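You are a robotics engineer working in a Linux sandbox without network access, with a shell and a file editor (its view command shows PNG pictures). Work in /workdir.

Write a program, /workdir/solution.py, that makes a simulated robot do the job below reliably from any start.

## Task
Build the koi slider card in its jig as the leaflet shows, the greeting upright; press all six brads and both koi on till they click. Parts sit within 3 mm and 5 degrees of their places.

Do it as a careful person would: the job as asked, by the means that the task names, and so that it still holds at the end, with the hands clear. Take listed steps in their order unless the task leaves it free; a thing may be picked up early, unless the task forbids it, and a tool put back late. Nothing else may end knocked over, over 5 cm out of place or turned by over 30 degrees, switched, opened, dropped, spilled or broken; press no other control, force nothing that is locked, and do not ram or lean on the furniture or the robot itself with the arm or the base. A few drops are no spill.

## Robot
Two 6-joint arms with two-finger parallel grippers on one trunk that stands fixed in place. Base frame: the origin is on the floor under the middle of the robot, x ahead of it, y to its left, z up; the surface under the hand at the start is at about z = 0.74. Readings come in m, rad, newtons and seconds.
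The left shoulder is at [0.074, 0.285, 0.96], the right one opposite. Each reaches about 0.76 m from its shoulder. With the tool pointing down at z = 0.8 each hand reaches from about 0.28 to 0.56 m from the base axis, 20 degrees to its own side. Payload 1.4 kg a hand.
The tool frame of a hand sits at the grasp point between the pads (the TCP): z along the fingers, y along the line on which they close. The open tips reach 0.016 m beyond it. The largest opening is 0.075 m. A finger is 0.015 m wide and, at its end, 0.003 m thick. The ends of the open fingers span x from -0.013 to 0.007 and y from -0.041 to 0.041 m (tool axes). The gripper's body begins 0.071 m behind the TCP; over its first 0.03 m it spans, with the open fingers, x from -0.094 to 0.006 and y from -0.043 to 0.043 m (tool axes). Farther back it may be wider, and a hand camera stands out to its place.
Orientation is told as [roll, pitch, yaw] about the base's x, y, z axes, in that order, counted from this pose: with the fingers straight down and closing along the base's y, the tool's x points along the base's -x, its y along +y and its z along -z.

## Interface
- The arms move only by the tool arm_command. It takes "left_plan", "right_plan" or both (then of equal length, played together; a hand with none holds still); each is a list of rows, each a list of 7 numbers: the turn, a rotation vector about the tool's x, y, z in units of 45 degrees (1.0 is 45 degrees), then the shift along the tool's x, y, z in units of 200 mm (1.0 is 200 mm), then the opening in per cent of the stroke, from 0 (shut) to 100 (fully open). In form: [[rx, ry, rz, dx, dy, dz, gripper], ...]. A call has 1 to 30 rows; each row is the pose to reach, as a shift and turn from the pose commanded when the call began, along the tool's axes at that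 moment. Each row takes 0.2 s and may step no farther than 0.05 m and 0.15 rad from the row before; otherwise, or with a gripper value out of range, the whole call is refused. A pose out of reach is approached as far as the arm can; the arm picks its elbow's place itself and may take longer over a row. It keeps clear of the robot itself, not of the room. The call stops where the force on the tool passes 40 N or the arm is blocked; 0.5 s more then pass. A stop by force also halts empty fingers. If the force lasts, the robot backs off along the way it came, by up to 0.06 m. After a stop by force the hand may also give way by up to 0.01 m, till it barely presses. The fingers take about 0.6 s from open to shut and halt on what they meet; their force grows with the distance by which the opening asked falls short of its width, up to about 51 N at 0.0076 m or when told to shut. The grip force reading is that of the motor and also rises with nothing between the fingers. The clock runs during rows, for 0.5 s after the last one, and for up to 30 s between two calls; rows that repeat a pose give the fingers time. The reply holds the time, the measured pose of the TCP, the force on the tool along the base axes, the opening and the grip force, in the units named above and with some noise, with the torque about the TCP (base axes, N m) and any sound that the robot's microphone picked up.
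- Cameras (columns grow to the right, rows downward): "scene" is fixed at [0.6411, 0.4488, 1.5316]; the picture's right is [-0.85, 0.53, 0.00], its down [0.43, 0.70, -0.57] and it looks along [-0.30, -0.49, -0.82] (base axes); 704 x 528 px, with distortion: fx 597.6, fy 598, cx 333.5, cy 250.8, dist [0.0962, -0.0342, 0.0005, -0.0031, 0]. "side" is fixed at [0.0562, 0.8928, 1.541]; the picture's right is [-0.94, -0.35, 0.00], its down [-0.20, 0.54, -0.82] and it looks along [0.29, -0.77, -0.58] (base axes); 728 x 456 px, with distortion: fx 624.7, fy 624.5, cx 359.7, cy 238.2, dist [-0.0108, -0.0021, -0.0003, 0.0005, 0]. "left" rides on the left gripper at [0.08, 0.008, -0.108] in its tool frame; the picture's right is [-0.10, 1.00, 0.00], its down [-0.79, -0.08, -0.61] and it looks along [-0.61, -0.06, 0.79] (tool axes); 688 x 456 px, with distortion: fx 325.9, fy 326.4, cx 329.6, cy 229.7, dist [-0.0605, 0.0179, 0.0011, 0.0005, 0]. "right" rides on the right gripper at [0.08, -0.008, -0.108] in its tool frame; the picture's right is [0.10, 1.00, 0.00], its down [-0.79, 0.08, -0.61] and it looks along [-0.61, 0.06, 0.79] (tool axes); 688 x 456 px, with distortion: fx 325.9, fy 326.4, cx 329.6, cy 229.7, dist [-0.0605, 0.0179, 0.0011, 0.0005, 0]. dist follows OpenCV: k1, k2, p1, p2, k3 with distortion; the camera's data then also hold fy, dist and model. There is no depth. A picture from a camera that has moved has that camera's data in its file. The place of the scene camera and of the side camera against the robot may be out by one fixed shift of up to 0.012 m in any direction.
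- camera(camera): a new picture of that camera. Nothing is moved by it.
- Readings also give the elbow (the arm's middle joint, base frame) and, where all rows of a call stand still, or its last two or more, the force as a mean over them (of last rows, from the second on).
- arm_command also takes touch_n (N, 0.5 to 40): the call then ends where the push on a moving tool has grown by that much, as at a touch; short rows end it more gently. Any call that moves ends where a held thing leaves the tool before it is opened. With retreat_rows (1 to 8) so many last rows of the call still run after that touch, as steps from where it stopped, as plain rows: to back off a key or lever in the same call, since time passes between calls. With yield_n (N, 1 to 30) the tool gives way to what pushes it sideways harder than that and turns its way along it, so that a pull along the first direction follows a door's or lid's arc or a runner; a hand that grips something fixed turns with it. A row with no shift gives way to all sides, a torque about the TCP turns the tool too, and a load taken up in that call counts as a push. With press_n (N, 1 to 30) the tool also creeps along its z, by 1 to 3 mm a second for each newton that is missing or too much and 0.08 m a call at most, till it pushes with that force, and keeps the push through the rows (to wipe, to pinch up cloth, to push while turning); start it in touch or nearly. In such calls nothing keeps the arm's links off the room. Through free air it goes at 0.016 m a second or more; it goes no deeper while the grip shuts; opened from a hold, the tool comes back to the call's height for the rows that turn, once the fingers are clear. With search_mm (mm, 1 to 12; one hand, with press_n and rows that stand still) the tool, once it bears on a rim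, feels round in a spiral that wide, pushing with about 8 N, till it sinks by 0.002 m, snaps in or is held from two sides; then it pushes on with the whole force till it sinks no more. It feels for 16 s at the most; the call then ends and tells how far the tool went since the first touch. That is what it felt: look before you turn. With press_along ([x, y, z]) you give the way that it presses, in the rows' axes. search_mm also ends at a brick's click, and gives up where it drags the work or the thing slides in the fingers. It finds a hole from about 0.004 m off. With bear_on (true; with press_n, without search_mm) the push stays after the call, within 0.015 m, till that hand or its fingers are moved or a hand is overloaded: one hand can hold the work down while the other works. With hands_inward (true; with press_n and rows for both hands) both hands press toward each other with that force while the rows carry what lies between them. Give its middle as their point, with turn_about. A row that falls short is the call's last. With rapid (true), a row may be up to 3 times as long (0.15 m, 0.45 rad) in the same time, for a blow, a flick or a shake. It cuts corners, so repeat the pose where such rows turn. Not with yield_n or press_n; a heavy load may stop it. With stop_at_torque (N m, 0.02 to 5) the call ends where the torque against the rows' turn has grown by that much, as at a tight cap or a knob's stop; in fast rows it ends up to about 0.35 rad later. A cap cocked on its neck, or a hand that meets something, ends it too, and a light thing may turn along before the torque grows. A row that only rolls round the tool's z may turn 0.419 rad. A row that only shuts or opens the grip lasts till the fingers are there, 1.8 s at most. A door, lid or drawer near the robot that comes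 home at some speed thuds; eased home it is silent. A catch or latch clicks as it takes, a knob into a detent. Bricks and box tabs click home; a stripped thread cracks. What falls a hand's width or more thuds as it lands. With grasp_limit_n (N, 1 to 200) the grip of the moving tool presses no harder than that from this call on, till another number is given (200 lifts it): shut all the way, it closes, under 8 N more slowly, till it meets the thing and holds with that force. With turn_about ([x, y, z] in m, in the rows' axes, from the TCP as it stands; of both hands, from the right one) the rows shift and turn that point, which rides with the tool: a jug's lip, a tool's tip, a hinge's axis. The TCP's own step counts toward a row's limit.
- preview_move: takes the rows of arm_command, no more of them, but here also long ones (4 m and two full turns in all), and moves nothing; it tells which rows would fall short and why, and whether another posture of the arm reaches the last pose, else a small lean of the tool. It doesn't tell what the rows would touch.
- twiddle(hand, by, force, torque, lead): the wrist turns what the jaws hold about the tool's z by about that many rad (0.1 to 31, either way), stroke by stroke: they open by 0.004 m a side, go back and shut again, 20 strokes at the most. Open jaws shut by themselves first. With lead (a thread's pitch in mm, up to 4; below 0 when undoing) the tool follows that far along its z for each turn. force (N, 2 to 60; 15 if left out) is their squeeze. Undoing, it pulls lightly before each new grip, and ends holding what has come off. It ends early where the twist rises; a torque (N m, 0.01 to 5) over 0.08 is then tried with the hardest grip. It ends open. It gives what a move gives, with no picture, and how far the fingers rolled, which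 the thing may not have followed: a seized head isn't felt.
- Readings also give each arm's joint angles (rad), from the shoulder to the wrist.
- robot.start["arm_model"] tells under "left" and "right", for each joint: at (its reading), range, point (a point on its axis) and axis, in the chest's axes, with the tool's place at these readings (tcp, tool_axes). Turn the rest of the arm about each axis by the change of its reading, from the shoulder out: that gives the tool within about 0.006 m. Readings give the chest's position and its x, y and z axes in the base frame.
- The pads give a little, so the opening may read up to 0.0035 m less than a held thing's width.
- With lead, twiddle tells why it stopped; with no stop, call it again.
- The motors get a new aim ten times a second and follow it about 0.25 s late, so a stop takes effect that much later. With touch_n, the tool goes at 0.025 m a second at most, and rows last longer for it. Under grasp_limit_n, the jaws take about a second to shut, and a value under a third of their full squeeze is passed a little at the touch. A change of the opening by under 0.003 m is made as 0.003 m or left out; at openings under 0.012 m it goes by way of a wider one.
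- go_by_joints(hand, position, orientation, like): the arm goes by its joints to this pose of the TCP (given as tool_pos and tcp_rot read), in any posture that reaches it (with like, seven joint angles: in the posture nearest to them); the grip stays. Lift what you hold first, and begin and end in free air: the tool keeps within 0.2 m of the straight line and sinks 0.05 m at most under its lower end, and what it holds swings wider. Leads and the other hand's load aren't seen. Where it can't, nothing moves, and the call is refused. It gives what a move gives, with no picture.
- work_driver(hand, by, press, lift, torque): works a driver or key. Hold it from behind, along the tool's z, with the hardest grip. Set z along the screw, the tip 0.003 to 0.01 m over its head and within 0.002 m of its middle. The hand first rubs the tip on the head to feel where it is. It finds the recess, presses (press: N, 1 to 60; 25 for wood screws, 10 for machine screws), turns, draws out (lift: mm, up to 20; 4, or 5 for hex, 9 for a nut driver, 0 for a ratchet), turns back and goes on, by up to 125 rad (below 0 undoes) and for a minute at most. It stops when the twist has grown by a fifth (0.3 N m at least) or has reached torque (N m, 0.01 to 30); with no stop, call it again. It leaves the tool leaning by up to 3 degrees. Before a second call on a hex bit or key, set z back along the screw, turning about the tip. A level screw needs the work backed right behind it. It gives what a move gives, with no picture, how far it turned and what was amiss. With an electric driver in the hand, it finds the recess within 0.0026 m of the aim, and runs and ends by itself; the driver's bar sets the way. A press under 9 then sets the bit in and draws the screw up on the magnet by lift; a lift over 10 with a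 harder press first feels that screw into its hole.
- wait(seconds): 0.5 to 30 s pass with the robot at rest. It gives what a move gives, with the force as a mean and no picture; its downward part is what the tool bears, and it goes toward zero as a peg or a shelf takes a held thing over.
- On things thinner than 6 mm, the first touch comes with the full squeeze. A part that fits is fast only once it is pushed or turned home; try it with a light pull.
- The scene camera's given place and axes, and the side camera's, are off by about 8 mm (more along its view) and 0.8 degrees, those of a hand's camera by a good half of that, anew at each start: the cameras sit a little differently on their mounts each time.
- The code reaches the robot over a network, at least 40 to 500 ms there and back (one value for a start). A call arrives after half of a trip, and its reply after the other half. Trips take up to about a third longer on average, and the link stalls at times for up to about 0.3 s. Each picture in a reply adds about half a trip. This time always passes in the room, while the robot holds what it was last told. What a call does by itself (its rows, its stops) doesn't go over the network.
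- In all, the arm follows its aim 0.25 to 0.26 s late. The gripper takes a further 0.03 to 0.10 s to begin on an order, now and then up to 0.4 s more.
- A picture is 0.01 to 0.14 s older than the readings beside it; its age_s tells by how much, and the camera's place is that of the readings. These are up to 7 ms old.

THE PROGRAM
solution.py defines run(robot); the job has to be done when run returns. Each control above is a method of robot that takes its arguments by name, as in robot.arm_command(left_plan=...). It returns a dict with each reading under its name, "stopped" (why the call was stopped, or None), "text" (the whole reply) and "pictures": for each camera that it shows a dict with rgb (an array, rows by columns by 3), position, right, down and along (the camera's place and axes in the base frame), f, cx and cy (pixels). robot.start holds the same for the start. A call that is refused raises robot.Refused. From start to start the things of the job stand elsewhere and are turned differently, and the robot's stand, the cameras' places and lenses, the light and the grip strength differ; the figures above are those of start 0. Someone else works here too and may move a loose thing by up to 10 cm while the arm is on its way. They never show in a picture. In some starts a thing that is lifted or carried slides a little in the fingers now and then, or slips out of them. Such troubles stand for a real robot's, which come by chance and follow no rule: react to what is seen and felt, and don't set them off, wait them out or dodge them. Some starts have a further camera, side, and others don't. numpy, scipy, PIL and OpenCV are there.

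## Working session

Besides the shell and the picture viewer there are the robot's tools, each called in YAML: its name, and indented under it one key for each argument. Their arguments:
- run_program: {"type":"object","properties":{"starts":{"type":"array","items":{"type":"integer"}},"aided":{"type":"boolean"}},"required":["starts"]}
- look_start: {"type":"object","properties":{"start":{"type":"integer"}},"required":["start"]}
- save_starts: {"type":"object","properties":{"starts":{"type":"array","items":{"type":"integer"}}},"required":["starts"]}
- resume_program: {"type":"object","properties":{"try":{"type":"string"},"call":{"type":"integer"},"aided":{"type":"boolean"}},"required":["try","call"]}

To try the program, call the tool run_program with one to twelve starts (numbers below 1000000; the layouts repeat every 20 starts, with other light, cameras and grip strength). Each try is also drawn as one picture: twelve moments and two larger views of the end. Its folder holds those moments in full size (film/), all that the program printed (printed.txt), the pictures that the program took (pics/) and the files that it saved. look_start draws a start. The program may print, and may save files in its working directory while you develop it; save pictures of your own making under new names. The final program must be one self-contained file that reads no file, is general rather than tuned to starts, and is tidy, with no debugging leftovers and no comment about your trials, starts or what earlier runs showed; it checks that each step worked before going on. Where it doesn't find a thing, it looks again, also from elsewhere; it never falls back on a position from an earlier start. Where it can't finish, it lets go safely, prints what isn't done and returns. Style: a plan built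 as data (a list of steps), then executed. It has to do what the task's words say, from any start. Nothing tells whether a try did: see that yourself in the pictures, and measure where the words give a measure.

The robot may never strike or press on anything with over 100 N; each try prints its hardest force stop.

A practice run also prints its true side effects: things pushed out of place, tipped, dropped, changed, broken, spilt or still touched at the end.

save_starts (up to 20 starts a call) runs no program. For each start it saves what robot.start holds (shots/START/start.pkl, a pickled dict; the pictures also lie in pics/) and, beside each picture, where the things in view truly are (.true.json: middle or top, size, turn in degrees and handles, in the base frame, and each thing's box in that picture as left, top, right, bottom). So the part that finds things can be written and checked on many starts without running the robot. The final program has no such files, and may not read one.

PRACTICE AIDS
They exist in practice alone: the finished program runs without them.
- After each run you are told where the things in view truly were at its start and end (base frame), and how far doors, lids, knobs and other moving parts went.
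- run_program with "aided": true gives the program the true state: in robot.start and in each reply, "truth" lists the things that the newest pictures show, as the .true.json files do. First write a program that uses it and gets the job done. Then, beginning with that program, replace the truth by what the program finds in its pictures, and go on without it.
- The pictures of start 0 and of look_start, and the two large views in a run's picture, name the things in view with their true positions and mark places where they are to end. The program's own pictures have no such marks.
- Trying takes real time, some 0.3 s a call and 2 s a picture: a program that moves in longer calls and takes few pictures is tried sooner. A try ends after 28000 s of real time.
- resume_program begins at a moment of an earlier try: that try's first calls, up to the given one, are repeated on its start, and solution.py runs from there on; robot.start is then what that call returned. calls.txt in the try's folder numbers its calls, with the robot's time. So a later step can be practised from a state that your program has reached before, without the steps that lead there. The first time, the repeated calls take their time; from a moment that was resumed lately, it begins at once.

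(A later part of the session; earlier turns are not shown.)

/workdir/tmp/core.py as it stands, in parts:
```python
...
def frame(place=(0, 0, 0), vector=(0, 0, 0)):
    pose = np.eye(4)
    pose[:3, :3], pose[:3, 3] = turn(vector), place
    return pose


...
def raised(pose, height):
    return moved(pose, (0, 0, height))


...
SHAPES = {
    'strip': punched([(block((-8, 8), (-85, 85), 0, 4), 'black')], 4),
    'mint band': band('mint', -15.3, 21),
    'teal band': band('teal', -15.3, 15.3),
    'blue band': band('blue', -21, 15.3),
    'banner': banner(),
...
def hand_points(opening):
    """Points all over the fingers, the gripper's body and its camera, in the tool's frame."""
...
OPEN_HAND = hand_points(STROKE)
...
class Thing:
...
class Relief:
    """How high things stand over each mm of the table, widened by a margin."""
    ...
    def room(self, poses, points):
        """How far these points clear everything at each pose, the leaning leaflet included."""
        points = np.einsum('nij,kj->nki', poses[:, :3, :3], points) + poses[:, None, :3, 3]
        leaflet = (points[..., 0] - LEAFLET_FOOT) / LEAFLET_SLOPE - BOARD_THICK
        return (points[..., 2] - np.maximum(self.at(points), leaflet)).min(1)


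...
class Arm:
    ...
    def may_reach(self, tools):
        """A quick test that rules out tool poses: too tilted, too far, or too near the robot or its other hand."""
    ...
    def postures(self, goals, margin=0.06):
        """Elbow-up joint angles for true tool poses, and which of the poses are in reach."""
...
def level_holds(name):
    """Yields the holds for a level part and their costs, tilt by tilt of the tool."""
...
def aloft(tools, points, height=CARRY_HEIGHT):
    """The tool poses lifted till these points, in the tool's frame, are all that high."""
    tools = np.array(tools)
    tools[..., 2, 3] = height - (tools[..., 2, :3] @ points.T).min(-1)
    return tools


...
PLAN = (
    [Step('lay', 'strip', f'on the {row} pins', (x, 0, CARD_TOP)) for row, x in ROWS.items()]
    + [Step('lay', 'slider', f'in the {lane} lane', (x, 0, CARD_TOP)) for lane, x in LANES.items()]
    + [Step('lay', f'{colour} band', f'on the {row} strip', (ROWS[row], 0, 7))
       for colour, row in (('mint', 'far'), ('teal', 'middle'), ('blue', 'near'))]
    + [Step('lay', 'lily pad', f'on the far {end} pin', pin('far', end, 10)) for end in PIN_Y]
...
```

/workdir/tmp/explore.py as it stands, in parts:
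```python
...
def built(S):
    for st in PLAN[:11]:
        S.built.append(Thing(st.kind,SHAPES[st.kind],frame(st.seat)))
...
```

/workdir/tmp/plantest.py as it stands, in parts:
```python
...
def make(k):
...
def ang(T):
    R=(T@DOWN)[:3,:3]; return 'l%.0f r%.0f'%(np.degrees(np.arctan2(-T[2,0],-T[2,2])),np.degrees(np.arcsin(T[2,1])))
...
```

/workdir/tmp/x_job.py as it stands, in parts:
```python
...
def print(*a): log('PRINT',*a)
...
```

```bash
cd /workdir/tmp; cat > t9.py <<'E'
from t6 import *
import core
def sweep(k,tl):
    S=make(k)
    for st in PLAN[:5]: S.built.append(Thing(st.kind,SHAPES[st.kind],frame(st.seat)))
    S.loose=[t for t in S.loose if t.kind not in('strip','slider','mint band')]
    seat=raised(frame(PLAN[5].seat)@frame(vector=(0,np.radians(-tl),0)),8*np.radians(tl)); rel=Relief(S.things,1); pts=np.vstack([hand_points(42+m) for m in (0,5)]); rows=[]
    for floor,ways,wc in level_holds('mint band'):
        T=seat@ways; drop=np.clip(0.5-rel.room(T,pts),0,None); T2=T.copy(); T2[:,2,3]+=drop
        for ai,arm in enumerate(S.arms):
            ok=arm.may_reach(T)&(drop<12)
            if ok.any():
                q,re=arm.postures(T2[ok],0); q2,re2=arm.postures(aloft(T2[ok],OPEN_HAND),0)
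                for w,d,a,r,b,r2,c in zip(ways[ok],drop[ok],q,re,q2,re2,wc[ok]):
                    if r: rows.append((round(a[2],2),round(b[2],2) if r2 else -1,ai,ang(w),round(w[1,3]),round(d,1),c))
    rows.sort(reverse=True); print('layout',k,'tilt',tl,len(rows))
    for lim in (6.5,9,12): print('  drop<',lim,[tuple(map(str,r[:6])) for r in rows if r[5]<lim][:3])
for k in (3,6):
  for tl in (0,7,10): sweep(k,tl)
E
OMP_NUM_THREADS=1 python3 t9.py | tr -d "'"
```

```text
layout 3 tilt 0 52
  drop< 6.5 [(0.72, 0.64, 1, l40 r-12, -68, 6.0), (0.69, 0.61, 1, l40 r-12, -53, 6.0), (0.63, -1, 1, l-30 r12, -67, 5.7)]
  drop< 9 [(0.72, 0.64, 1, l40 r-12, -68, 7.6), (0.72, 0.64, 1, l40 r-12, -68, 6.0), (0.69, 0.61, 1, l40 r-12, -53, 7.6)]
  drop< 12 [(1.02, 0.97, 1, l40 r-18, -68, 10.7), (1.0, 0.95, 1, l40 r-18, -53, 10.7), (0.96, 0.92, 1, l-20 r18, -65, 11.9)]
layout 3 tilt 7 106
  drop< 6.5 [(0.79, 0.71, 1, l40 r-6, -68, 3.2), (0.78, 0.71, 1, l40 r-6, -68, 4.8), (0.76, 0.69, 1, l40 r-6, -53, 3.2)]
  drop< 9 [(1.06, 1.01, 1, l40 r-12, -68, 8.0), (1.04, 0.99, 1, l40 r-12, -53, 8.0), (1.01, 0.95, 1, l30 r-12, -66, 7.7)]
  drop< 12 [(1.06, 1.01, 1, l40 r-12, -68, 9.6), (1.06, 1.01, 1, l40 r-12, -68, 8.0), (1.04, 0.99, 1, l40 r-12, -53, 9.6)]
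layout 3 tilt 10 67
  drop< 6.5 [(0.94, 0.88, 1, l40 r-6, -68, 4.1), (0.93, 0.88, 1, l40 r-6, -68, 5.7), (0.92, 0.86, 1, l40 r-6, -53, 4.1)]
  drop< 9 [(0.94, 0.88, 1, l40 r-6, -68, 4.1), (0.93, 0.88, 1, l40 r-6, -68, 5.7), (0.92, 0.86, 1, l40 r-6, -53, 4.1)]
  drop< 12 [(0.95, 0.92, 1, l50 r-6, -70, 10.8), (0.95, 0.91, 1, l50 r-6, -55, 10.4), (0.94, 0.91, 1, l50 r-6, -55, 11.9)]
layout 6 tilt 0 72
  drop< 6.5 [(0.76, 0.68, 0, l40 r12, 68, 6.0), (0.75, 0.68, 0, l40 r12, 53, 6.0), (0.72, 0.66, 0, l50 r12, -19, 6.3)]
  drop< 9 [(0.76, 0.68, 0, l40 r12, 68, 7.6), (0.76, 0.68, 0, l40 r12, 68, 6.0), (0.75, 0.68, 0, l40 r12, 53, 7.6)]
  drop< 12 [(1.05, 1.0, 0, l40 r18, 68, 10.7), (1.04, 1.0, 0, l40 r18, 53, 10.7), (1.03, 0.97, 0, l30 r18, 66, 10.4)]
layout 6 tilt 7 130
  drop< 6.5 [(0.82, 0.75, 0, l40 r6, 68, 4.8), (0.82, 0.75, 0, l40 r6, 68, 3.2), (0.81, 0.74, 0, l40 r6, 53, 4.8)]
  drop< 9 [(1.09, 1.04, 0, l40 r12, 68, 8.0), (1.08, 1.03, 0, l40 r12, 53, 8.0), (1.07, 1.01, 0, l30 r12, 66, 7.7)]
  drop< 12 [(1.09, 1.04, 0, l40 r12, 68, 9.6), (1.09, 1.04, 0, l40 r12, 68, 8.0), (1.08, 1.03, 0, l40 r12, 53, 9.6)]
layout 6 tilt 10 94
  drop< 6.5 [(0.97, 0.91, 0, l40 r6, 68, 4.1), (0.96, 0.91, 0, l40 r6, 68, 5.7), (0.96, 0.91, 0, l40 r6, 53, 4.1)]
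  drop< 9 [(0.97, 0.91, 0, l40 r6, 68, 4.1), (0.96, 0.91, 0, l40 r6, 68, 5.7), (0.96, 0.91, 0, l40 r6, 53, 4.1)]
  drop< 12 [(0.97, 0.91, 0, l40 r6, 68, 4.1), (0.96, 0.91, 0, l40 r6, 68, 5.7), (0.96, 0.91, 0, l40 r6, 53, 4.1)]
```

```bash
cd /workdir/tmp; cat > t9.py <<'E'
from t6 import *
import core
def sweep(k,tl,stops):
    S=make(k)
    for st in PLAN[:5]: S.built.append(Thing(st.kind,SHAPES[st.kind],frame(st.seat)))
    S.loose=[t for t in S.loose if t.kind not in('strip','slider','mint band')]
    seat=raised(frame(PLAN[5].seat)@frame(vector=(0,np.radians(-tl),0)),8*np.radians(tl)); rel=Relief(S.things,1); pts=np.vstack([hand_points(42+m) for m in (0,5)]); rows={}
    p8=np.vstack([hand_points(42+m) for m in (0,8)]); arm=S.arms[k==3]
    for floor,ways,wc in level_holds('mint band'):
        T=seat@ways; drop=np.clip(0.5-rel.room(T,pts),0,None); T2=T.copy(); T2[:,2,3]+=drop
        ok=arm.may_reach(T)&(drop<9)
        if ok.any():
            q,re=arm.postures(T2[ok],0); q2,re2=arm.postures(aloft(T2[ok],OPEN_HAND),0)
            for w,d,a,r,b,r2,c in zip(ways[ok],drop[ok],q,re,q2,re2,wc[ok]):
                if r and r2 and b[2]>0.66:
                    P=np.array([frame(s)@w for s in stops]); qq,rr=arm.postures(P,0.0)
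                    s=' '.join('[room %.1f %s j6 %.2f e%.2f]'%(ro,'ok' if x and m else 'NO',j[5],j[2]) for ro,x,j,m in zip(rel.room(P,p8),rr,qq,arm.may_reach(P)))
                    key=ang(w); v=(round(b[2],2),round(w[1,3]),round(d,1),s)
                    if key not in rows or v[0]>rows[key][0]+0.005: rows[key]=v
    print('layout',k,'tilt',tl)
    for key,v in rows.items(): print('  ',key,*v)
sweep(3,10,[(20,-225,10),(-20,-225,10)]); sweep(6,10,[(-15,246,10),(-15,225,10)])
E
OMP_NUM_THREADS=1 python3 t9.py | tr -d "'"
```

```text
layout 3 tilt 10
   l-10 r6 0.76 -63 3.7 [room -4.4 NO j6 1.36 e0.60] [room -3.8 ok j6 1.34 e0.99]
   l-20 r6 0.82 -65 5.3 [room -6.0 NO j6 1.32 e0.60] [room -5.4 ok j6 1.27 e0.85]
   l-30 r6 0.83 -67 3.8 [room -4.5 NO j6 1.28 e0.60] [room -3.8 ok j6 1.19 e0.61]
   l30 r-6 0.79 -66 5.4 [room -6.0 NO j6 -1.76 e0.60] [room -5.4 ok j6 -1.78 e1.00]
   l40 r-6 0.88 -68 5.7 [room -6.4 NO j6 -1.83 e0.60] [room -5.7 ok j6 -1.89 e0.84]
   l50 r-6 0.79 19 6.0 [room -6.7 NO j6 -1.72 e0.60] [room -6.0 ok j6 -1.76 e1.01]
layout 6 tilt 10
   l-0 r-6 0.77 61 3.7 [room 5.6 ok j6 1.28 e0.89] [room -4.4 ok j6 1.32 e0.95]
   l-10 r-6 0.84 63 5.3 [room 4.0 ok j6 1.22 e0.69] [room -6.0 ok j6 1.26 e0.80]
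   l-20 r-6 0.86 65 5.3 [room 4.0 NO j6 1.17 e0.60] [room -6.0 NO j6 1.20 e0.60]
   l-30 r-6 0.83 36 7.7 [room -2.4 NO j6 1.16 e0.60] [room 4.8 NO j6 1.19 e0.60]
   l20 r6 0.78 64 3.7 [room 5.6 ok j6 -1.83 e0.89] [room -4.4 ok j6 -1.78 e0.95]
   l30 r6 0.87 66 5.4 [room 4.0 ok j6 -1.92 e0.68] [room -6.0 ok j6 -1.87 e0.80]
   l40 r6 0.91 53 4.1 [room -4.8 NO j6 -1.98 e0.60] [room 5.2 ok j6 -1.95 e0.61]
   l50 r6 0.88 -19 4.4 [room 4.9 ok j6 -1.94 e0.67] [room -5.1 ok j6 -1.88 e0.79]
```

```bash
cd /workdir; ls; ls src tmp | head -120; wc -l src/*.py; cat src/build.py; cat src/sub.py
```

```text
pics
runs
shots
solution.py
src
start0
tmp
src:
a_geo.py
b_shapes.py
build.py
c_view.py
d_arm.py
e_scene.py
f_plan.py
g_job.py
resume.py
sub.py

tmp:
ba.py
ba14.pkl
ban.py
ban2.py
base.py
bases.py
blob.py
brief.sh
bs.py
cal.py
cal2.py
core.py
dev.py
e1.py
e2.py
e3.py
e4.py
elb.py
explore.py
far.py
far2.py
far3.py
fing.py
found_0.pkl
found_1.pkl
found_10.pkl
found_11.pkl
found_12.pkl
found_13.pkl
found_14.pkl
found_15.pkl
found_16.pkl
found_17.pkl
found_18.pkl
found_19.pkl
found_2.pkl
found_3.pkl
found_4.pkl
found_5.pkl
found_6.pkl
found_7.pkl
found_8.pkl
found_9.pkl
g1.txt
g2.txt
geo.py
geo2.py
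grips
gtest.py
gv.py
gview.py
hl.py
ink.py
ins.py
jk.py
jl.py
jl2.py
kin.py
lg.sh
looks.py
looks_020_start0.pkl
looks_020_start2.pkl
m1.png
m2.png
m3.png
mixt.py
mkgrips.py
mont.py
o1.txt
o2.txt
ov.py
ov2.py
picks.py
plantest.py
plat.pkl
plat.py
plat2.py
prof.py
pv.py
pv2.py
pv3.py
pv4.py
pv5.py
pv6.py
rd.py
reach.py
replay.py
rows.pkl
rp.py
rt.py
rt2.py
rt3.py
shots
slides.py
src_bak1
survtest.py
t1.py
t2.py
t3.py
t4.py
t5.py
t6.py
t7.py
t8.py
t9.py
tipc.py
tipd.py
   61 src/a_geo.py
  179 src/b_shapes.py
    6 src/build.py
  292 src/c_view.py
  319 src/d_arm.py
  301 src/e_scene.py
  224 src/f_plan.py
  374 src/g_job.py
    6 src/resume.py
    6 src/sub.py
 1768 total
import sys,glob
def core(): return ''.join(open(f).read() for f in sorted(glob.glob('/workdir/src/[a-r]_*.py')))
if __name__=='__main__':
    s=core(); open('/workdir/tmp/core.py','w').write(s)
    for f in sys.argv[1:]: s+='\n\n'+open(f).read()
    open('/workdir/solution.py','w').write(s)
def sub(f,a,b,n=1):
    f=f if f.startswith('/') else '/workdir/src/'+f
    s=open(f).read(); assert s.count(a)>=1,('MISSING',f,a); assert n!=1 or s.count(a)==1,('MANY',f,a); open(f,'w').write(s.replace(a,b))
def between(f,a,b,new):
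    f=f if f.startswith('/') else '/workdir/src/'+f
    s=open(f).read(); i=s.index(a); j=s.index(b,i) if b else len(s); open(f,'w').write(s[:i]+new+s[j:])
```

```bash
cd /workdir/src; cat a_geo.py b_shapes.py
```

```text
"""Builds the koi slider card in its jig.

Lengths are in mm. The board's frame has its origin on the board under the middle of the card,
x away from the robot, y to its left and z up. Poses are 4 x 4 matrices.
"""
import itertools
from contextlib import suppress
from dataclasses import dataclass, field

import cv2
import numpy as np
from scipy.spatial.transform import Rotation


# ---------------------------------------------------------------- frames

def turn(vector):
    vector = np.asarray(vector, float)
    return Rotation.from_rotvec(vector.reshape(-1, 3)).as_matrix().reshape(vector.shape + (3,))


def frame(place=(0, 0, 0), vector=(0, 0, 0)):
    pose = np.eye(4)
    pose[:3, :3], pose[:3, 3] = turn(vector), place
    return pose


def put(pose, points):
    return np.asarray(points, float) @ pose[:3, :3].T + pose[:3, 3]


def gap(a, b):
    """The shift and turn, along the outer axes, that take the poses a to the poses b."""
    between = b[..., :3, :3] @ np.swapaxes(a[..., :3, :3], -1, -2)
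    vector = Rotation.from_matrix(between.reshape(-1, 3, 3)).as_rotvec()
    return np.concatenate([b[..., :3, 3] - a[..., :3, 3], vector.reshape(between.shape[:-1])], -1)


def moved(pose, step):
    """The pose shifted by step[:3] and, if given, turned about its own origin by step[3:]."""
    new = pose.copy()
    new[:3, 3] += step[:3]
    if len(step) == 6:
        new[:3, :3] = turn(step[3:]) @ pose[:3, :3]
    return new


def raised(pose, height):
    return moved(pose, (0, 0, height))


def tilt(pose):
    return np.arccos(np.clip(pose[2, 2], -1, 1))


def spread(*sigmas):
    return np.diag(np.square(np.hstack(sigmas)))


inv, norm = np.linalg.inv, np.linalg.norm


# ---------------------------------------------------------------- shapes
# A shape is a list of convex solids, each a pair of its corners and its colour.

# The table and what shows through a hole may have any colour.
COLOURS = dict(any=(130, 137, 133), wood=(190, 165, 110), white=(226, 231, 214),
               blue=(68, 110, 179), teal=(59, 177, 175), mint=(150, 215, 172),
               amber=(248, 194, 120), black=(46, 49, 47), green=(76, 148, 65),
               orange=(222, 112, 45), peach=(225, 190, 135), shade=(125, 115, 90),
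               brass=(150, 110, 31), gold=(150, 110, 30), finger=(52, 53, 49))
TABLE_HEIGHT = 740
BOARD_X, BOARD_Y, BOARD_THICK = (-210, 100), (-360, 360), 9
CARD_TOP, RAIL_TOP, PIN_TOP = 3, 10, 19
LEAFLET_FOOT, LEAFLET_SLOPE = 132, 0.45
ROWS = dict(far=44, middle=0, near=-44)
LANES = dict(far=22, near=-22)
PIN_Y = dict(left=74, right=-74)
WORD_GAPS = (33, 4, -18.3)       # along the banner's y, in "GO WITH THE FLOW"
RACKS = (((-41, 89), -245), ((-195, 90), 245))


def prism(outline, low, high):
    return np.array([(x, y, z) for z in (low, high) for x, y in outline], float)


def block(xs, ys, low, high):
    return prism(list(itertools.product(xs, ys)), low, high)


def ring(radius, x=0, y=0):
    angle = np.arange(24) * np.pi / 12
    return np.c_[x + radius * np.cos(angle), y + radius * np.sin(angle)]


def lathe(profile, x=0, y=0):
    return np.vstack([np.c_[ring(radius, x, y), np.full(24, z)] for radius, z in profile])


def punched(solids, top):
    return solids + [(lathe([(2.4, top + 0.01)], 0, y), 'any') for y in PIN_Y.values()]


def band(colour, near, far):
    ends = [(block((-21, 21), (24.5 * s, 89 * s), 0, 3), colour) for s in (-1, 1)]
    return punched(ends + [(block((near, far), (-25, 25), 0, 3), colour)], 3)


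def banner():
    halves = [[(0, -83.5), (10 * s, -87), (10 * s, 87), (0, 83.5)] for s in (-1, 1)]
    return punched([(prism(half, 0, 3), 'white') for half in halves], 3)


def koi():
    """Its origin is under the middle of its socket; its head points along -y."""
    body = np.array([(0.8, -22.2), (3.8, -20), (5.6, -17), (6.7, -13), (6.9, -8), (6.3, -3), (5.1, 3), (3.5, 9),
                     (1.2, 18.2), (-1.9, 18.2), (-3.8, 14), (-5.1, 9), (-6, 3), (-5.9, -3), (-5.4, -8),
                     (-4.5, -13), (-3.2, -17), (-1.7, -20)])
    solids = [(prism(body, 9, 9.01), 'orange'), (prism(body * 1.03, 6, 9), 'peach'),
              (lathe([(7.5, 0), (7.5, 5.9)]), 'shade'),
              (prism(ring(1) * (3.1, 3.7) + (1.3, -7.5), 9, 9.02), 'white'),
              (prism(ring(1) * (2.5, 3.2) + (-1.1, 4.5), 9, 9.02), 'white')]
    for s in (-1, 1):
        tail = [(0, 16), (2.8 * s, 16.3), (7 * s, 22), (8.9 * s, 28.7), (0, 25.3)]
        fin = [(6 * s, -2), (11.8 * s, -0.8), (10.7 * s, -8), (6 * s, -10.5)]
        solids += [(prism(tail, 6, 8.9), 'peach'), (prism(fin, 6, 8.9), 'peach')]
    return solids


def card():
    top = CARD_TOP
    solids = [(block((-69, 69), (-92, 92), 0, top), 'white')]
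    for x, colour in zip(ROWS.values(), ('mint', 'teal', 'blue')):
        solids.append((block((x - 12, x + 12), (-88, 88), top, top + 0.01), colour))
    for x in LANES.values():
        solids.append((prism(np.vstack([ring(8, x, 23), ring(8, x, -23)]), top, top + 0.01), 'amber'))
    return solids


def jig():
    """The board with all that is fixed on it."""
    solids = [(block(BOARD_X, BOARD_Y, -BOARD_THICK, 0), 'wood')] + card()
    for s, t in itertools.product((-1, 1), repeat=2):
        solids += [(block((50 * s, 79 * s), (92.5 * t, 101 * t), 0, 7), 'wood'),
                   (block((69.5 * s, 79 * s), (71 * t, 101 * t), 0, 7), 'wood'),
                   (block((14 * s, 30 * s), (34.5 * t, 41 * t), CARD_TOP, 6.9), 'white')]
    for (xs, y), side in itertools.product(RACKS, (-45, 45)):
        solids.append((block(xs, (y + side - 4, y + side + 4), 0, RAIL_TOP), 'wood'))
    for x, y in itertools.product((-90, -160), (-190, -290)):
        solids.append((lathe([(11, 0), (11, 8)], x, y), 'wood'))
    for x, y in itertools.product(ROWS.values(), PIN_Y.values()):
        for low, high in ((CARD_TOP, 6.9), (6.9, 9.9), (9.9, 12.9)):
            solids.append((lathe([(2, low), (2, high)], x, y), 'brass'))
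        solids.append((lathe([(2, 12.9), (2, 16), (0.6, PIN_TOP)], x, y), 'brass'))
    return solids


SHAPES = {
    'strip': punched([(block((-8, 8), (-85, 85), 0, 4), 'black')], 4),
    'mint band': band('mint', -15.3, 21),
    'teal band': band('teal', -15.3, 15.3),
    'blue band': band('blue', -21, 15.3),
    'banner': banner(),
    'lily pad': [(lathe([(16.8, 0), (16.8, 3)]), 'green'), (lathe([(2.5, 3.01)]), 'any')],
    'slider': [(lathe([(13, 0), (13, 3)]), 'white'), (lathe([(5, 3), (5, 6.9)]), 'white'),
               (lathe([(5, 6.9), (5, 13)]), 'white')],
    'brad': [(lathe([(7, 0), (7, 7.8), (6, 9.8), (3.5, 11.1), (1, 11.5)]), 'gold')],
    'koi': koi(),
}

STROKE = 75
# Cuts through a finger in the tool's frame: z; x of the camera's side and of the flank;
# y of the outer face and of the flank's inner edge, both counted from the pad.
FINGER = np.array([(16, 5.4, -3.7, 2, 0), (15.06, 7.06, -5.43, 2.52, 0), (0.9, 6.77, -17.72, 5.24, 0),
                   (-11.45, 6.96, -28.85, 7.31, 0.77), (-28.8, 7.25, -42.4, 14.21, 1.4),
                   (-49, 7.22, -66, 22.74, 2), (-66, 9, -93, 28, 2.5)])
BODY = [(block((-94, 8), (-45, 45), -100, -66), 'finger')]
CAMERA_CASE = ((63, -95), (80, -95), (97, -95), (104, -104), (111, -113), (77, -140))     # x and z of its outline
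# Points on the camera's line of sight to the fingertips.
SIGHT = np.linspace((80, 0, -108), (24, 0, -24), 20)
# The plate on which both arms stand, in the robot's frame; it overhangs the table.
LEDGE_FRONT, LEDGE_Z = 165, (785, 860)
LEDGE = [(block((0, LEDGE_FRONT), (-440, 440), *LEDGE_Z), 'finger')]


def fingers(opening):
    cuts = [[(near, 0, z), (near, outer, z), (flank, max(outer, inner), z), (flank, inner, z)]
            for z, near, flank, outer, inner in FINGER]
    return [((np.array(a + b) + (0, opening / 2, 0)) * (1, s, 1), 'finger')
            for a, b in zip(cuts, cuts[1:]) for s in (-1, 1)]


def hand_points(opening):
    """Points all over the fingers, the gripper's body and its camera, in the tool's frame."""
    levels = np.r_[16, 15, 13:-12:-3, -16:-67:-10]
    near, flank, outer = (np.interp(-levels, -FINGER[:, 0], FINGER[:, i]) for i in (1, 2, 3))
    points = [(x, s * (opening / 2 + y), z) for z, a, b, thick in zip(levels, near, flank, outer)
              for x in np.linspace(a, b, 6) for y in (0, thick) for s in (-1, 1)]
    points += itertools.product(np.linspace(-114, 10, 6), (-45, 0, 45), (-68, -100))
    points += [(x, y, z) for x, z in CAMERA_CASE for y in range(-30, 31, 10)]
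    return np.array(points, float)


OPEN_HAND = hand_points(STROKE)


@dataclass(eq=False)
class Thing:
    kind: str
    solids: list
    pose: np.ndarray
    seen: int = 0                                    # how many edge points its last measure rested on
    outlines: list = field(default_factory=list)     # of a brad, since it was last moved

    def corners(self):
        return put(self.pose, np.vstack([corners for corners, _ in self.solids]))


class Relief:
    """How high things stand over each mm of the table, widened by a margin."""
    CORNER = np.array([-450, -600])

    def __init__(self, things, margin=0):
        self.cells = np.full((1200, 800), -BOARD_THICK, np.float32)
        solids = [put(thing.pose, corners) for thing in things for corners, _ in thing.solids]
        for corners in sorted(solids, key=lambda corners: corners[:, 2].max()):
            flat = ((corners[:, :2] - self.CORNER) * 16).astype(np.int32)
            cv2.fillConvexPoly(self.cells, cv2.convexHull(flat), corners[:, 2].max(), shift=4)
        self.cells = cv2.dilate(self.cells, cv2.getStructuringElement(cv2.MORPH_ELLIPSE, (2 * margin + 1,) * 2))

    def at(self, points):
        index = np.clip(np.rint(points[..., :2] - self.CORNER).astype(int), 0, (799, 1199))
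        return self.cells[index[..., 1], index[..., 0]]

    def room(self, poses, points):
        """How far these points clear everything at each pose, the leaning leaflet included."""
        points = np.einsum('nij,kj->nki', poses[:, :3, :3], points) + poses[:, None, :3, 3]
        leaflet = (points[..., 0] - LEAFLET_FOOT) / LEAFLET_SLOPE - BOARD_THICK
        return (points[..., 2] - np.maximum(self.at(points), leaflet)).min(1)
```

```bash
cd /workdir/src; cat d_arm.py
```

```text
# ---------------------------------------------------------------- arms

DOWN = np.diag([-1.0, 1.0, -1.0, 1.0])


class Trouble(Exception):
    """A step did not go as planned."""


def tool_pose(place, yaw=0.0, lean=0.0, roll=0.0):
    """Fingers down; lean turns about their closing line (camera down if above 0), roll across it."""
    return frame(place, (0, 0, yaw)) @ frame(vector=(roll, 0, 0)) @ frame(vector=(0, -lean, 0)) @ DOWN


class Arm:
    """One arm: learns from its camera where its tool truly is, and moves the tool there."""
    # How far the arm may differ from its model: joint zeros, sag under load, stand, tool mount.
    FAULTS = np.r_[[0.03] * 6, [0.01] * 6, 25, 25, 8, 0.03, 0.03, 0.05, [2] * 3, [0.01] * 3]
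    SCATTER = spread([0.4] * 3, [0.0018] * 3)
    LINK_WEIGHTS = np.array([0, 12, 10, 4.5, 4, 7]) / 1000
    STIFFNESS = np.array([80, 80, 80, 10, 10, 10]) * 1000
    STRAIGHTEST = 0.60           # an elbow that is stretched further may flip over
    EASY_BEND = 0.9              # one that is bent less than this may fall short of its aim

    def __init__(self, robot, side, arms):
        self.robot, self.side, self.sign, self.reply = robot, side, 1 if side == 'left' else -1, robot.start
        self.arms, model = arms, robot.start['arm_model'][side]
        chest = frame(np.array(robot.start['chest position']) * 1000,
                      Rotation.from_matrix(np.array(robot.start['chest axes']).T).as_rotvec())
        self.joints = [i for i, (low, high) in enumerate(model['range']) if high > low]
        self.zero, self.limits, axes, points = (
            np.array(model[key])[self.joints] for key in ('at', 'range', 'axis', 'point'))
        self.limits = self.limits + (0.03, -0.03)
        self.limits[2, 0] = self.STRAIGHTEST
        self.axes = axes / norm(axes, axis=1)[:, None] @ chest[:3, :3].T
        self.points = put(chest, points * 1000)
        self.tool_at_zero = chest @ frame(np.array(model['tcp']) * 1000,
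                                          Rotation.from_matrix(np.array(model['tool_axes']).T).as_rotvec())
        self.stand, self.local = frame((0, 0, -TABLE_HEIGHT - BOARD_THICK)), np.eye(4)
        self.faults, self.fault_doubt, self.records = np.zeros(24), np.eye(24), []
        self.nominal_eye = inv(self.reading) @ View(robot.start['pictures'][side]).pose
        self.eye, self.eyes = self.nominal_eye, []
        self.command, self.adrift, self.opening = self.reading, False, self.width
        self.clicked, self.failures = False, []

    # Readings

    @property
    def reading(self):
        return frame(np.array(self.reply[self.side + '_tool_pos']) * 1000,
                     Rotation.from_euler('xyz', self.reply[self.side + '_tcp_rot']).as_rotvec()) @ DOWN

    @property
    def width(self):
        return self.reply[self.side + '_width'] * 1000

    @property
    def push(self):
        return self.reply[self.side + '_force'][2]

    @property
    def angles(self):
        rough = np.array(self.reply[self.side + '_joint angles'])[self.joints]
        return self.solve(self.reading[None], rough, self.nominal, margin=-1)[0][0]

    @property
    def tool(self):
        return self.true(self.angles[None])[0][0]

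    @property
    def base(self):
        stand = (self.faults * self.FAULTS)[12:18]
        return frame(stand[:3], stand[3:]) @ self.stand

    @property
    def heading(self):
        """The turn about the vertical that takes the board's y to the line on which the fingers close."""
        x, y = self.tool[:2, 1]
        return turn((0, 0, np.arctan2(-x, y)))

    def across(self, doubt):
        axes = np.kron(np.eye(2), self.heading)
        return axes @ doubt @ axes.T

    def ledge(self):
        left, right = (arm.base for arm in self.arms)
        return Thing('ledge', LEDGE, moved(left, gap(left, right) / 2))

    def parking(self, sign):
        """Where the left (1) or the right (-1) hand waits: over its end of the board, if that is beside the shoulder."""
        aside = sign * put(inv(self.stand), (0, 380 * sign, 0))[1]
        return self.stand @ tool_pose((230, np.clip(aside, 300, 440) * sign, TABLE_HEIGHT + 250))

    def hand(self):
        return Thing('hand', fingers(self.width) + BODY, self.tool)

    # Kinematics, each for a batch of postures

    def nominal(self, angles):
        """The tool's pose and the joints' axes and points, as the robot reckons them."""
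        pose, axes, points = np.eye(4), [], []
        for axis, point, angle in zip(self.axes, self.points, (angles - self.zero).T):
            link = np.tile(np.eye(4), (len(angles), 1, 1))
            link[:, :3, :3] = turn(angle[:, None] * axis)
            link[:, :3, 3] = point - link[:, :3, :3] @ point
            pose = pose @ link
            axes.append(pose[:, :3, :3] @ axis)
            points.append(pose[:, :3, :3] @ point + pose[:, :3, 3])
        return pose @ self.tool_at_zero, np.stack(axes, 1), np.stack(points, 1)

    def modelled(self, angles, faults):
        """The same in the board's frame, for an arm with these faults."""
        zeros, sag, stand, mount = (faults * self.FAULTS).reshape(4, 6)
        tool, axes, points = self.nominal(angles)
        middles = (points + np.concatenate([points[:, 1:], tool[:, None, :3, 3]], 1)) / 2
        levers = np.cross(middles[:, None] - points[:, :, None], (0, 0, -1))
        loads = np.einsum('njkc,njc,jk->nj', levers, axes, np.triu(np.ones((6, 6))) * self.LINK_WEIGHTS)
        tool, axes, points = self.nominal(angles + zeros + sag * loads)
        stand = frame(stand[:3], stand[3:]) @ self.stand
        return stand @ tool @ frame(mount[:3], mount[3:]), axes @ stand[:3, :3].T, put(stand, points)

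    def true(self, angles):
        tool, axes, points = self.modelled(angles, self.faults)
        return self.local @ tool, axes, points

    def solve(self, goals, start, model, margin=0.0):
        """The joint angles for these tool poses, and which of the poses they reach."""
        angles, scale = np.broadcast_to(start, (len(goals), 6)), np.array([1, 1, 1, 200, 200, 200])
        low, high = self.limits[:, 0] + margin, self.limits[:, 1] - margin
        for _ in range(25):
            tool, axes, points = model(angles)
            error = gap(tool, goals) * scale
            slope = np.concatenate([np.cross(axes, tool[:, None, :3, 3] - points), axes], 2) * scale
            for _ in range(2):
                step = np.linalg.solve(slope @ slope.transpose(0, 2, 1) + 10 * np.eye(6), slope @ error[..., None])[..., 0]
                slope[(angles <= low) & (step < 0) | (angles >= high) & (step > 0)] = 0
            before, angles = angles, np.clip(
                angles + step / np.maximum(1, np.abs(step).max(1, keepdims=True) / 0.3), low, high)
            if np.abs(angles - before).max() < 1e-5:
                break
        return angles, norm(error, axis=1) < 0.1

    def leeway(self, tools):
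        """How far the gripper's body and fingertips stay ahead of what the robot keeps clear round its trunk."""
        ahead = (inv(self.base) @ tools)[:, 0]
        return np.minimum(ahead @ (-32, 0, -136, 1) - 15 * abs(ahead[:, 1]) - 235,
                          ahead @ (12, 0, 15, 1) - 45 * abs(ahead[:, 1]) - 155)

    def may_reach(self, tools):
        """A quick test that rules out tool poses: too tilted, too far, or too near the robot or its other hand."""
        shoulder = put(self.base, (*self.points[0, :2], self.points[1, 2]))
        other = self.parking(-self.sign)[:2, 3]
        usable = ((tools[:, 2, 2] < -0.5) & (abs(tools[:, 2, 1]) < 0.35) & (self.leeway(tools) > -35)
                  & (norm(tools[:, :3] @ (-44, 0, -240, 1) - shoulder, axis=1) < 550)
                  & (norm(tools[:, :2] @ (0, 0, -130, 1) - other, axis=1) > 230))
        usable[usable] = self.overlap(tools[usable]) == 0
        return usable

    def overlap(self, tools):
        """How far the hand would have to move away from the robot to keep a safe distance from the ledge."""
        local = inv(self.ledge().pose) @ tools
        x, z = (local[..., i, :3] @ OPEN_HAND.T + local[..., i, 3:] for i in (0, 2))
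        return ((LEDGE_FRONT + 8 - x) * ((LEDGE_Z[0] - 3 < z) & (z < LEDGE_Z[1] + 3))).max(-1).clip(0)

    def off_ledge(self, tools, least=0.0):
        tools = np.array(tools)
        tools[..., :3, 3] += np.maximum(self.overlap(tools), least)[..., None] * self.stand[:3, 0]
        return tools

    def postures(self, goals, margin=0.06):
        """Elbow-up joint angles for true tool poses, and which of the poses are in reach."""
        goals = np.asarray(goals)
        local = inv(self.stand) @ goals
        away = local[:, :3, 3] - self.points[0]
        bearing = np.arctan2(away[:, 1], away[:, 0])
        roll = (bearing - np.arctan2(local[:, 0, 1] * -1, local[:, 1, 1]) + np.pi) % (2 * np.pi) - np.pi
        start = np.tile([0, 0.7, 1.3, 0.9, np.pi / 2, 0], (len(goals), 1))
        start[:, [0, 5]] = np.c_[bearing, np.clip(roll, -2, 2)] * np.sign(self.axes[0, 2])
        return self.solve(goals, start, self.true, margin)

    # Learning from pictures

    def camera_slopes(self, angles):
        cameras = self.modelled(angles, self.faults)[0] @ self.eye
        slopes = [gap(cameras, self.modelled(angles, self.faults + nudge)[0] @ self.eye) / 1e-3
                  for nudge in np.eye(24) * 1e-3]
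        return cameras, np.stack(slopes, 2)

    def camera_doubt(self):
        slope = self.camera_slopes(self.angles[None])[1][0]
        return slope @ self.fault_doubt @ slope.T + self.SCATTER

    def learn(self, fit):
        """Refits the arm's faults to all camera poses found so far, the given one included."""
        weight = fit.information @ inv(np.eye(6) + self.SCATTER @ fit.information)
        self.records.append((self.angles, fit.pose, weight))
        angles, found, weights = map(np.array, zip(*self.records))
        for _ in range(3 if len(self.records) < 8 else 1):
            cameras, slopes = self.camera_slopes(angles)
            errors = gap(cameras, found)
            misfit = np.einsum('ni,nij,nj->n', errors, weights, errors)
            trust = np.where(np.arange(len(errors)) < len(errors) - 1, 1 / (1 + misfit / 30), 1)
            weighted = slopes.transpose(0, 2, 1) @ weights * trust[:, None, None]
            self.fault_doubt = inv((weighted @ slopes).sum(0) + np.eye(24))
            self.faults = self.faults + self.fault_doubt @ (np.einsum('nij,nj->i', weighted, errors) - self.faults)
        self.local = fit.pose @ inv(self.modelled(angles[-1:], self.faults)[0][0] @ self.eye)

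    def picture(self):
        view = View(self.robot.camera(camera=self.side)['pictures'][self.side])
        view.pose = self.tool @ self.eye
        return view

    def sight_fingers(self, view):
        """Refines the camera's place on the hand from the outline of the open fingers."""
        hand, nominal = self.hand(), self.tool @ self.nominal_eye
        tips = Thing('tips', hand.solids[:10], hand.pose)
        hand.solids = hand.solids[10:]
        fit = view.fit([tips, hand], [tips], view, spread([4.5] * 3, [0.005] * 3), (25, 15, 8, 4, 3), nominal)
        if fit.seen > 80 and fit.support > 0.6:
            self.eyes.append(gap(self.nominal_eye, inv(hand.pose) @ fit.pose))
            self.eye = moved(self.nominal_eye, np.median(self.eyes, 0))
        view.pose = hand.pose @ self.eye

    # Moving

    def play(self, poses, **options):
        """Sends nominal tool poses as rows; a call that is cut short is trouble."""
        for first in range(0, len(poses), 30):
            steps = gap(np.eye(4), inv(self.command) @ np.array(poses[first:first + 30]))
            rows = [[*(step[3:] / (np.pi / 4)), *(step[:3] / 200), 100 * min(self.opening / STROKE, 1)]
                    for step in steps]
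            try:
                self.reply = self.robot.arm_command(**{self.side + '_plan': np.array(rows).tolist()}, **options)
            except self.robot.Refused as refusal:
                raise Trouble(f'a move was refused ({refusal})') from None
            self.clicked |= any(sound in str(self.reply.get('heard')) for sound in ('snap', 'click'))
            self.command = poses[first:first + 30][-1]
            if self.reply['stopped'] or 'out of reach' in self.reply['text']:
                self.command, self.adrift = self.reading, True
                raise Trouble(f"the {self.side} arm was stopped ({self.reply['stopped'] or 'out of reach'})")

    def glide(self, end, pace, still=1):
        """Shifts the command straight to a nominal pose, by pace mm a row."""
        step = gap(self.command, end)
        count = int(max(norm(step[:3]) / pace, norm(step[3:]) / 0.12)) + 1
        self.play([moved(self.command, step * (i + 1) / count) for i in range(count)] + [end] * still)

    def aim(self, goal):
        """The nominal pose at which the tool is truly at the goal."""
        angles, reached = self.solve(self.off_ledge([goal]), self.angles, self.true)
        if not reached.all():
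            raise Trouble(f"out of the {self.side} arm's reach")
        return self.nominal(angles)[0][0]

    def move(self, goal, pace=15):
        self.glide(self.aim(goal), pace)

    def travel(self, goal):
        """Takes the tool to a true pose by way of the joints; its height and tilt change evenly."""
        self.local = np.eye(4)
        (last,), reached = self.postures([goal], 0)
        if not reached.all():
            raise Trouble(f"out of the {self.side} arm's reach")
        share = np.linspace(0, 1, 41)
        angles = self.angles + share[:, None] * (last - self.angles)
        poses = self.true(angles)[0]
        poses[:, 2, 3] = np.interp(share, (0, 1), poses[[0, -1], 2, 3])
        up = poses[0, 2, :3] + share[:, None] * (poses[-1, 2, :3] - poses[0, 2, :3])
        up = np.einsum('nij,nj->ni', poses[:, :3, :3], up / norm(up, axis=1)[:, None])
        poses[:, :3, :3] = turn(np.cross(up, (0, 0, 1))) @ poses[:, :3, :3]
        leeway = self.leeway(poses)
        wanted = np.minimum(np.minimum(leeway[0] + 200 * share, leeway[-1] + 200 * (1 - share)), 10)
        poses = self.off_ledge(poses, wanted - leeway)
        bend = np.minimum(np.minimum(angles[0, 2] + 2 * share, last[2] + 2 * (1 - share)), 0.8)
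        angles = self.solve(poses, angles, self.true, np.outer(bend - self.STRAIGHTEST, np.eye(6)[2]))[0]
        poses = self.nominal(angles)[0]
        steps = gap(poses[:-1], poses[1:])
        rows = np.r_[0, np.cumsum(np.max([norm(steps[:, :3], axis=1) / 40, norm(steps[:, 3:], axis=1) / 0.135,
                                          np.abs(np.diff(angles[:, :3], axis=0)).max(1) / 0.12 + 1e-6], 0))]
        speeds = np.minimum(np.arange(rows[-1] + 2, 0, -1) / 3, 1)
        share, known = np.interp(np.cumsum(speeds) / speeds.sum() * rows[-1], rows, share), share
        offset = gap(poses[0], self.command)
        poses = self.nominal(np.array([np.interp(share, known, joint) for joint in angles.T]).T)[0]
        poses = [moved(pose, (1 - part) * offset) for pose, part in zip(poses, share)]
        self.play(poses + poses[-1:] * 2)

    def lower(self, goal, step, guided=0.0):
        """Creeps down to a true pose and gives the height that is left where it bears on something.

        It never turns back, so the joints' friction stays the same. It steers out the lag
        except over the last guided mm, where pins lead the way.
        """
        free, before = 0.0, np.inf
        while True:
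            miss, lag = gap(self.tool, goal), gap(self.command, self.reading)[2]
            height = -miss[2]
            if before - height > 1.5:
                free = max(min(lag, 12), 0)
            if height < 0.7 or lag > max(12, free + 7) or lag > max(6, free + 2) and self.push > 4.5:
                return height
            miss *= (0.7, 0.7, 0, 0.5, 0.5, 0.7) if height > guided else np.zeros(6)
            miss[2], before = -np.clip(height, 1.2, step), height
            self.glide(moved(self.command, gap(self.reading, self.aim(moved(self.tool, miss)))), 4.5, still=2)

    def press(self, point, force):
        """Bears straight down at a point: each joint aims as far ahead as its share of the force asks."""
        angles = self.angles
        _, axes, points = self.true(angles[None])
        torques = -force * np.cross(axes[0], point - points[0])[:, 2]
        self.glide(self.nominal((angles + torques / self.STIFFNESS)[None])[0][0], 8)

    def relax(self):
        self.glide(self.reading, 8)

    def grip(self, opening, **options):
        self.opening = opening
        self.play([self.command], **options)
```

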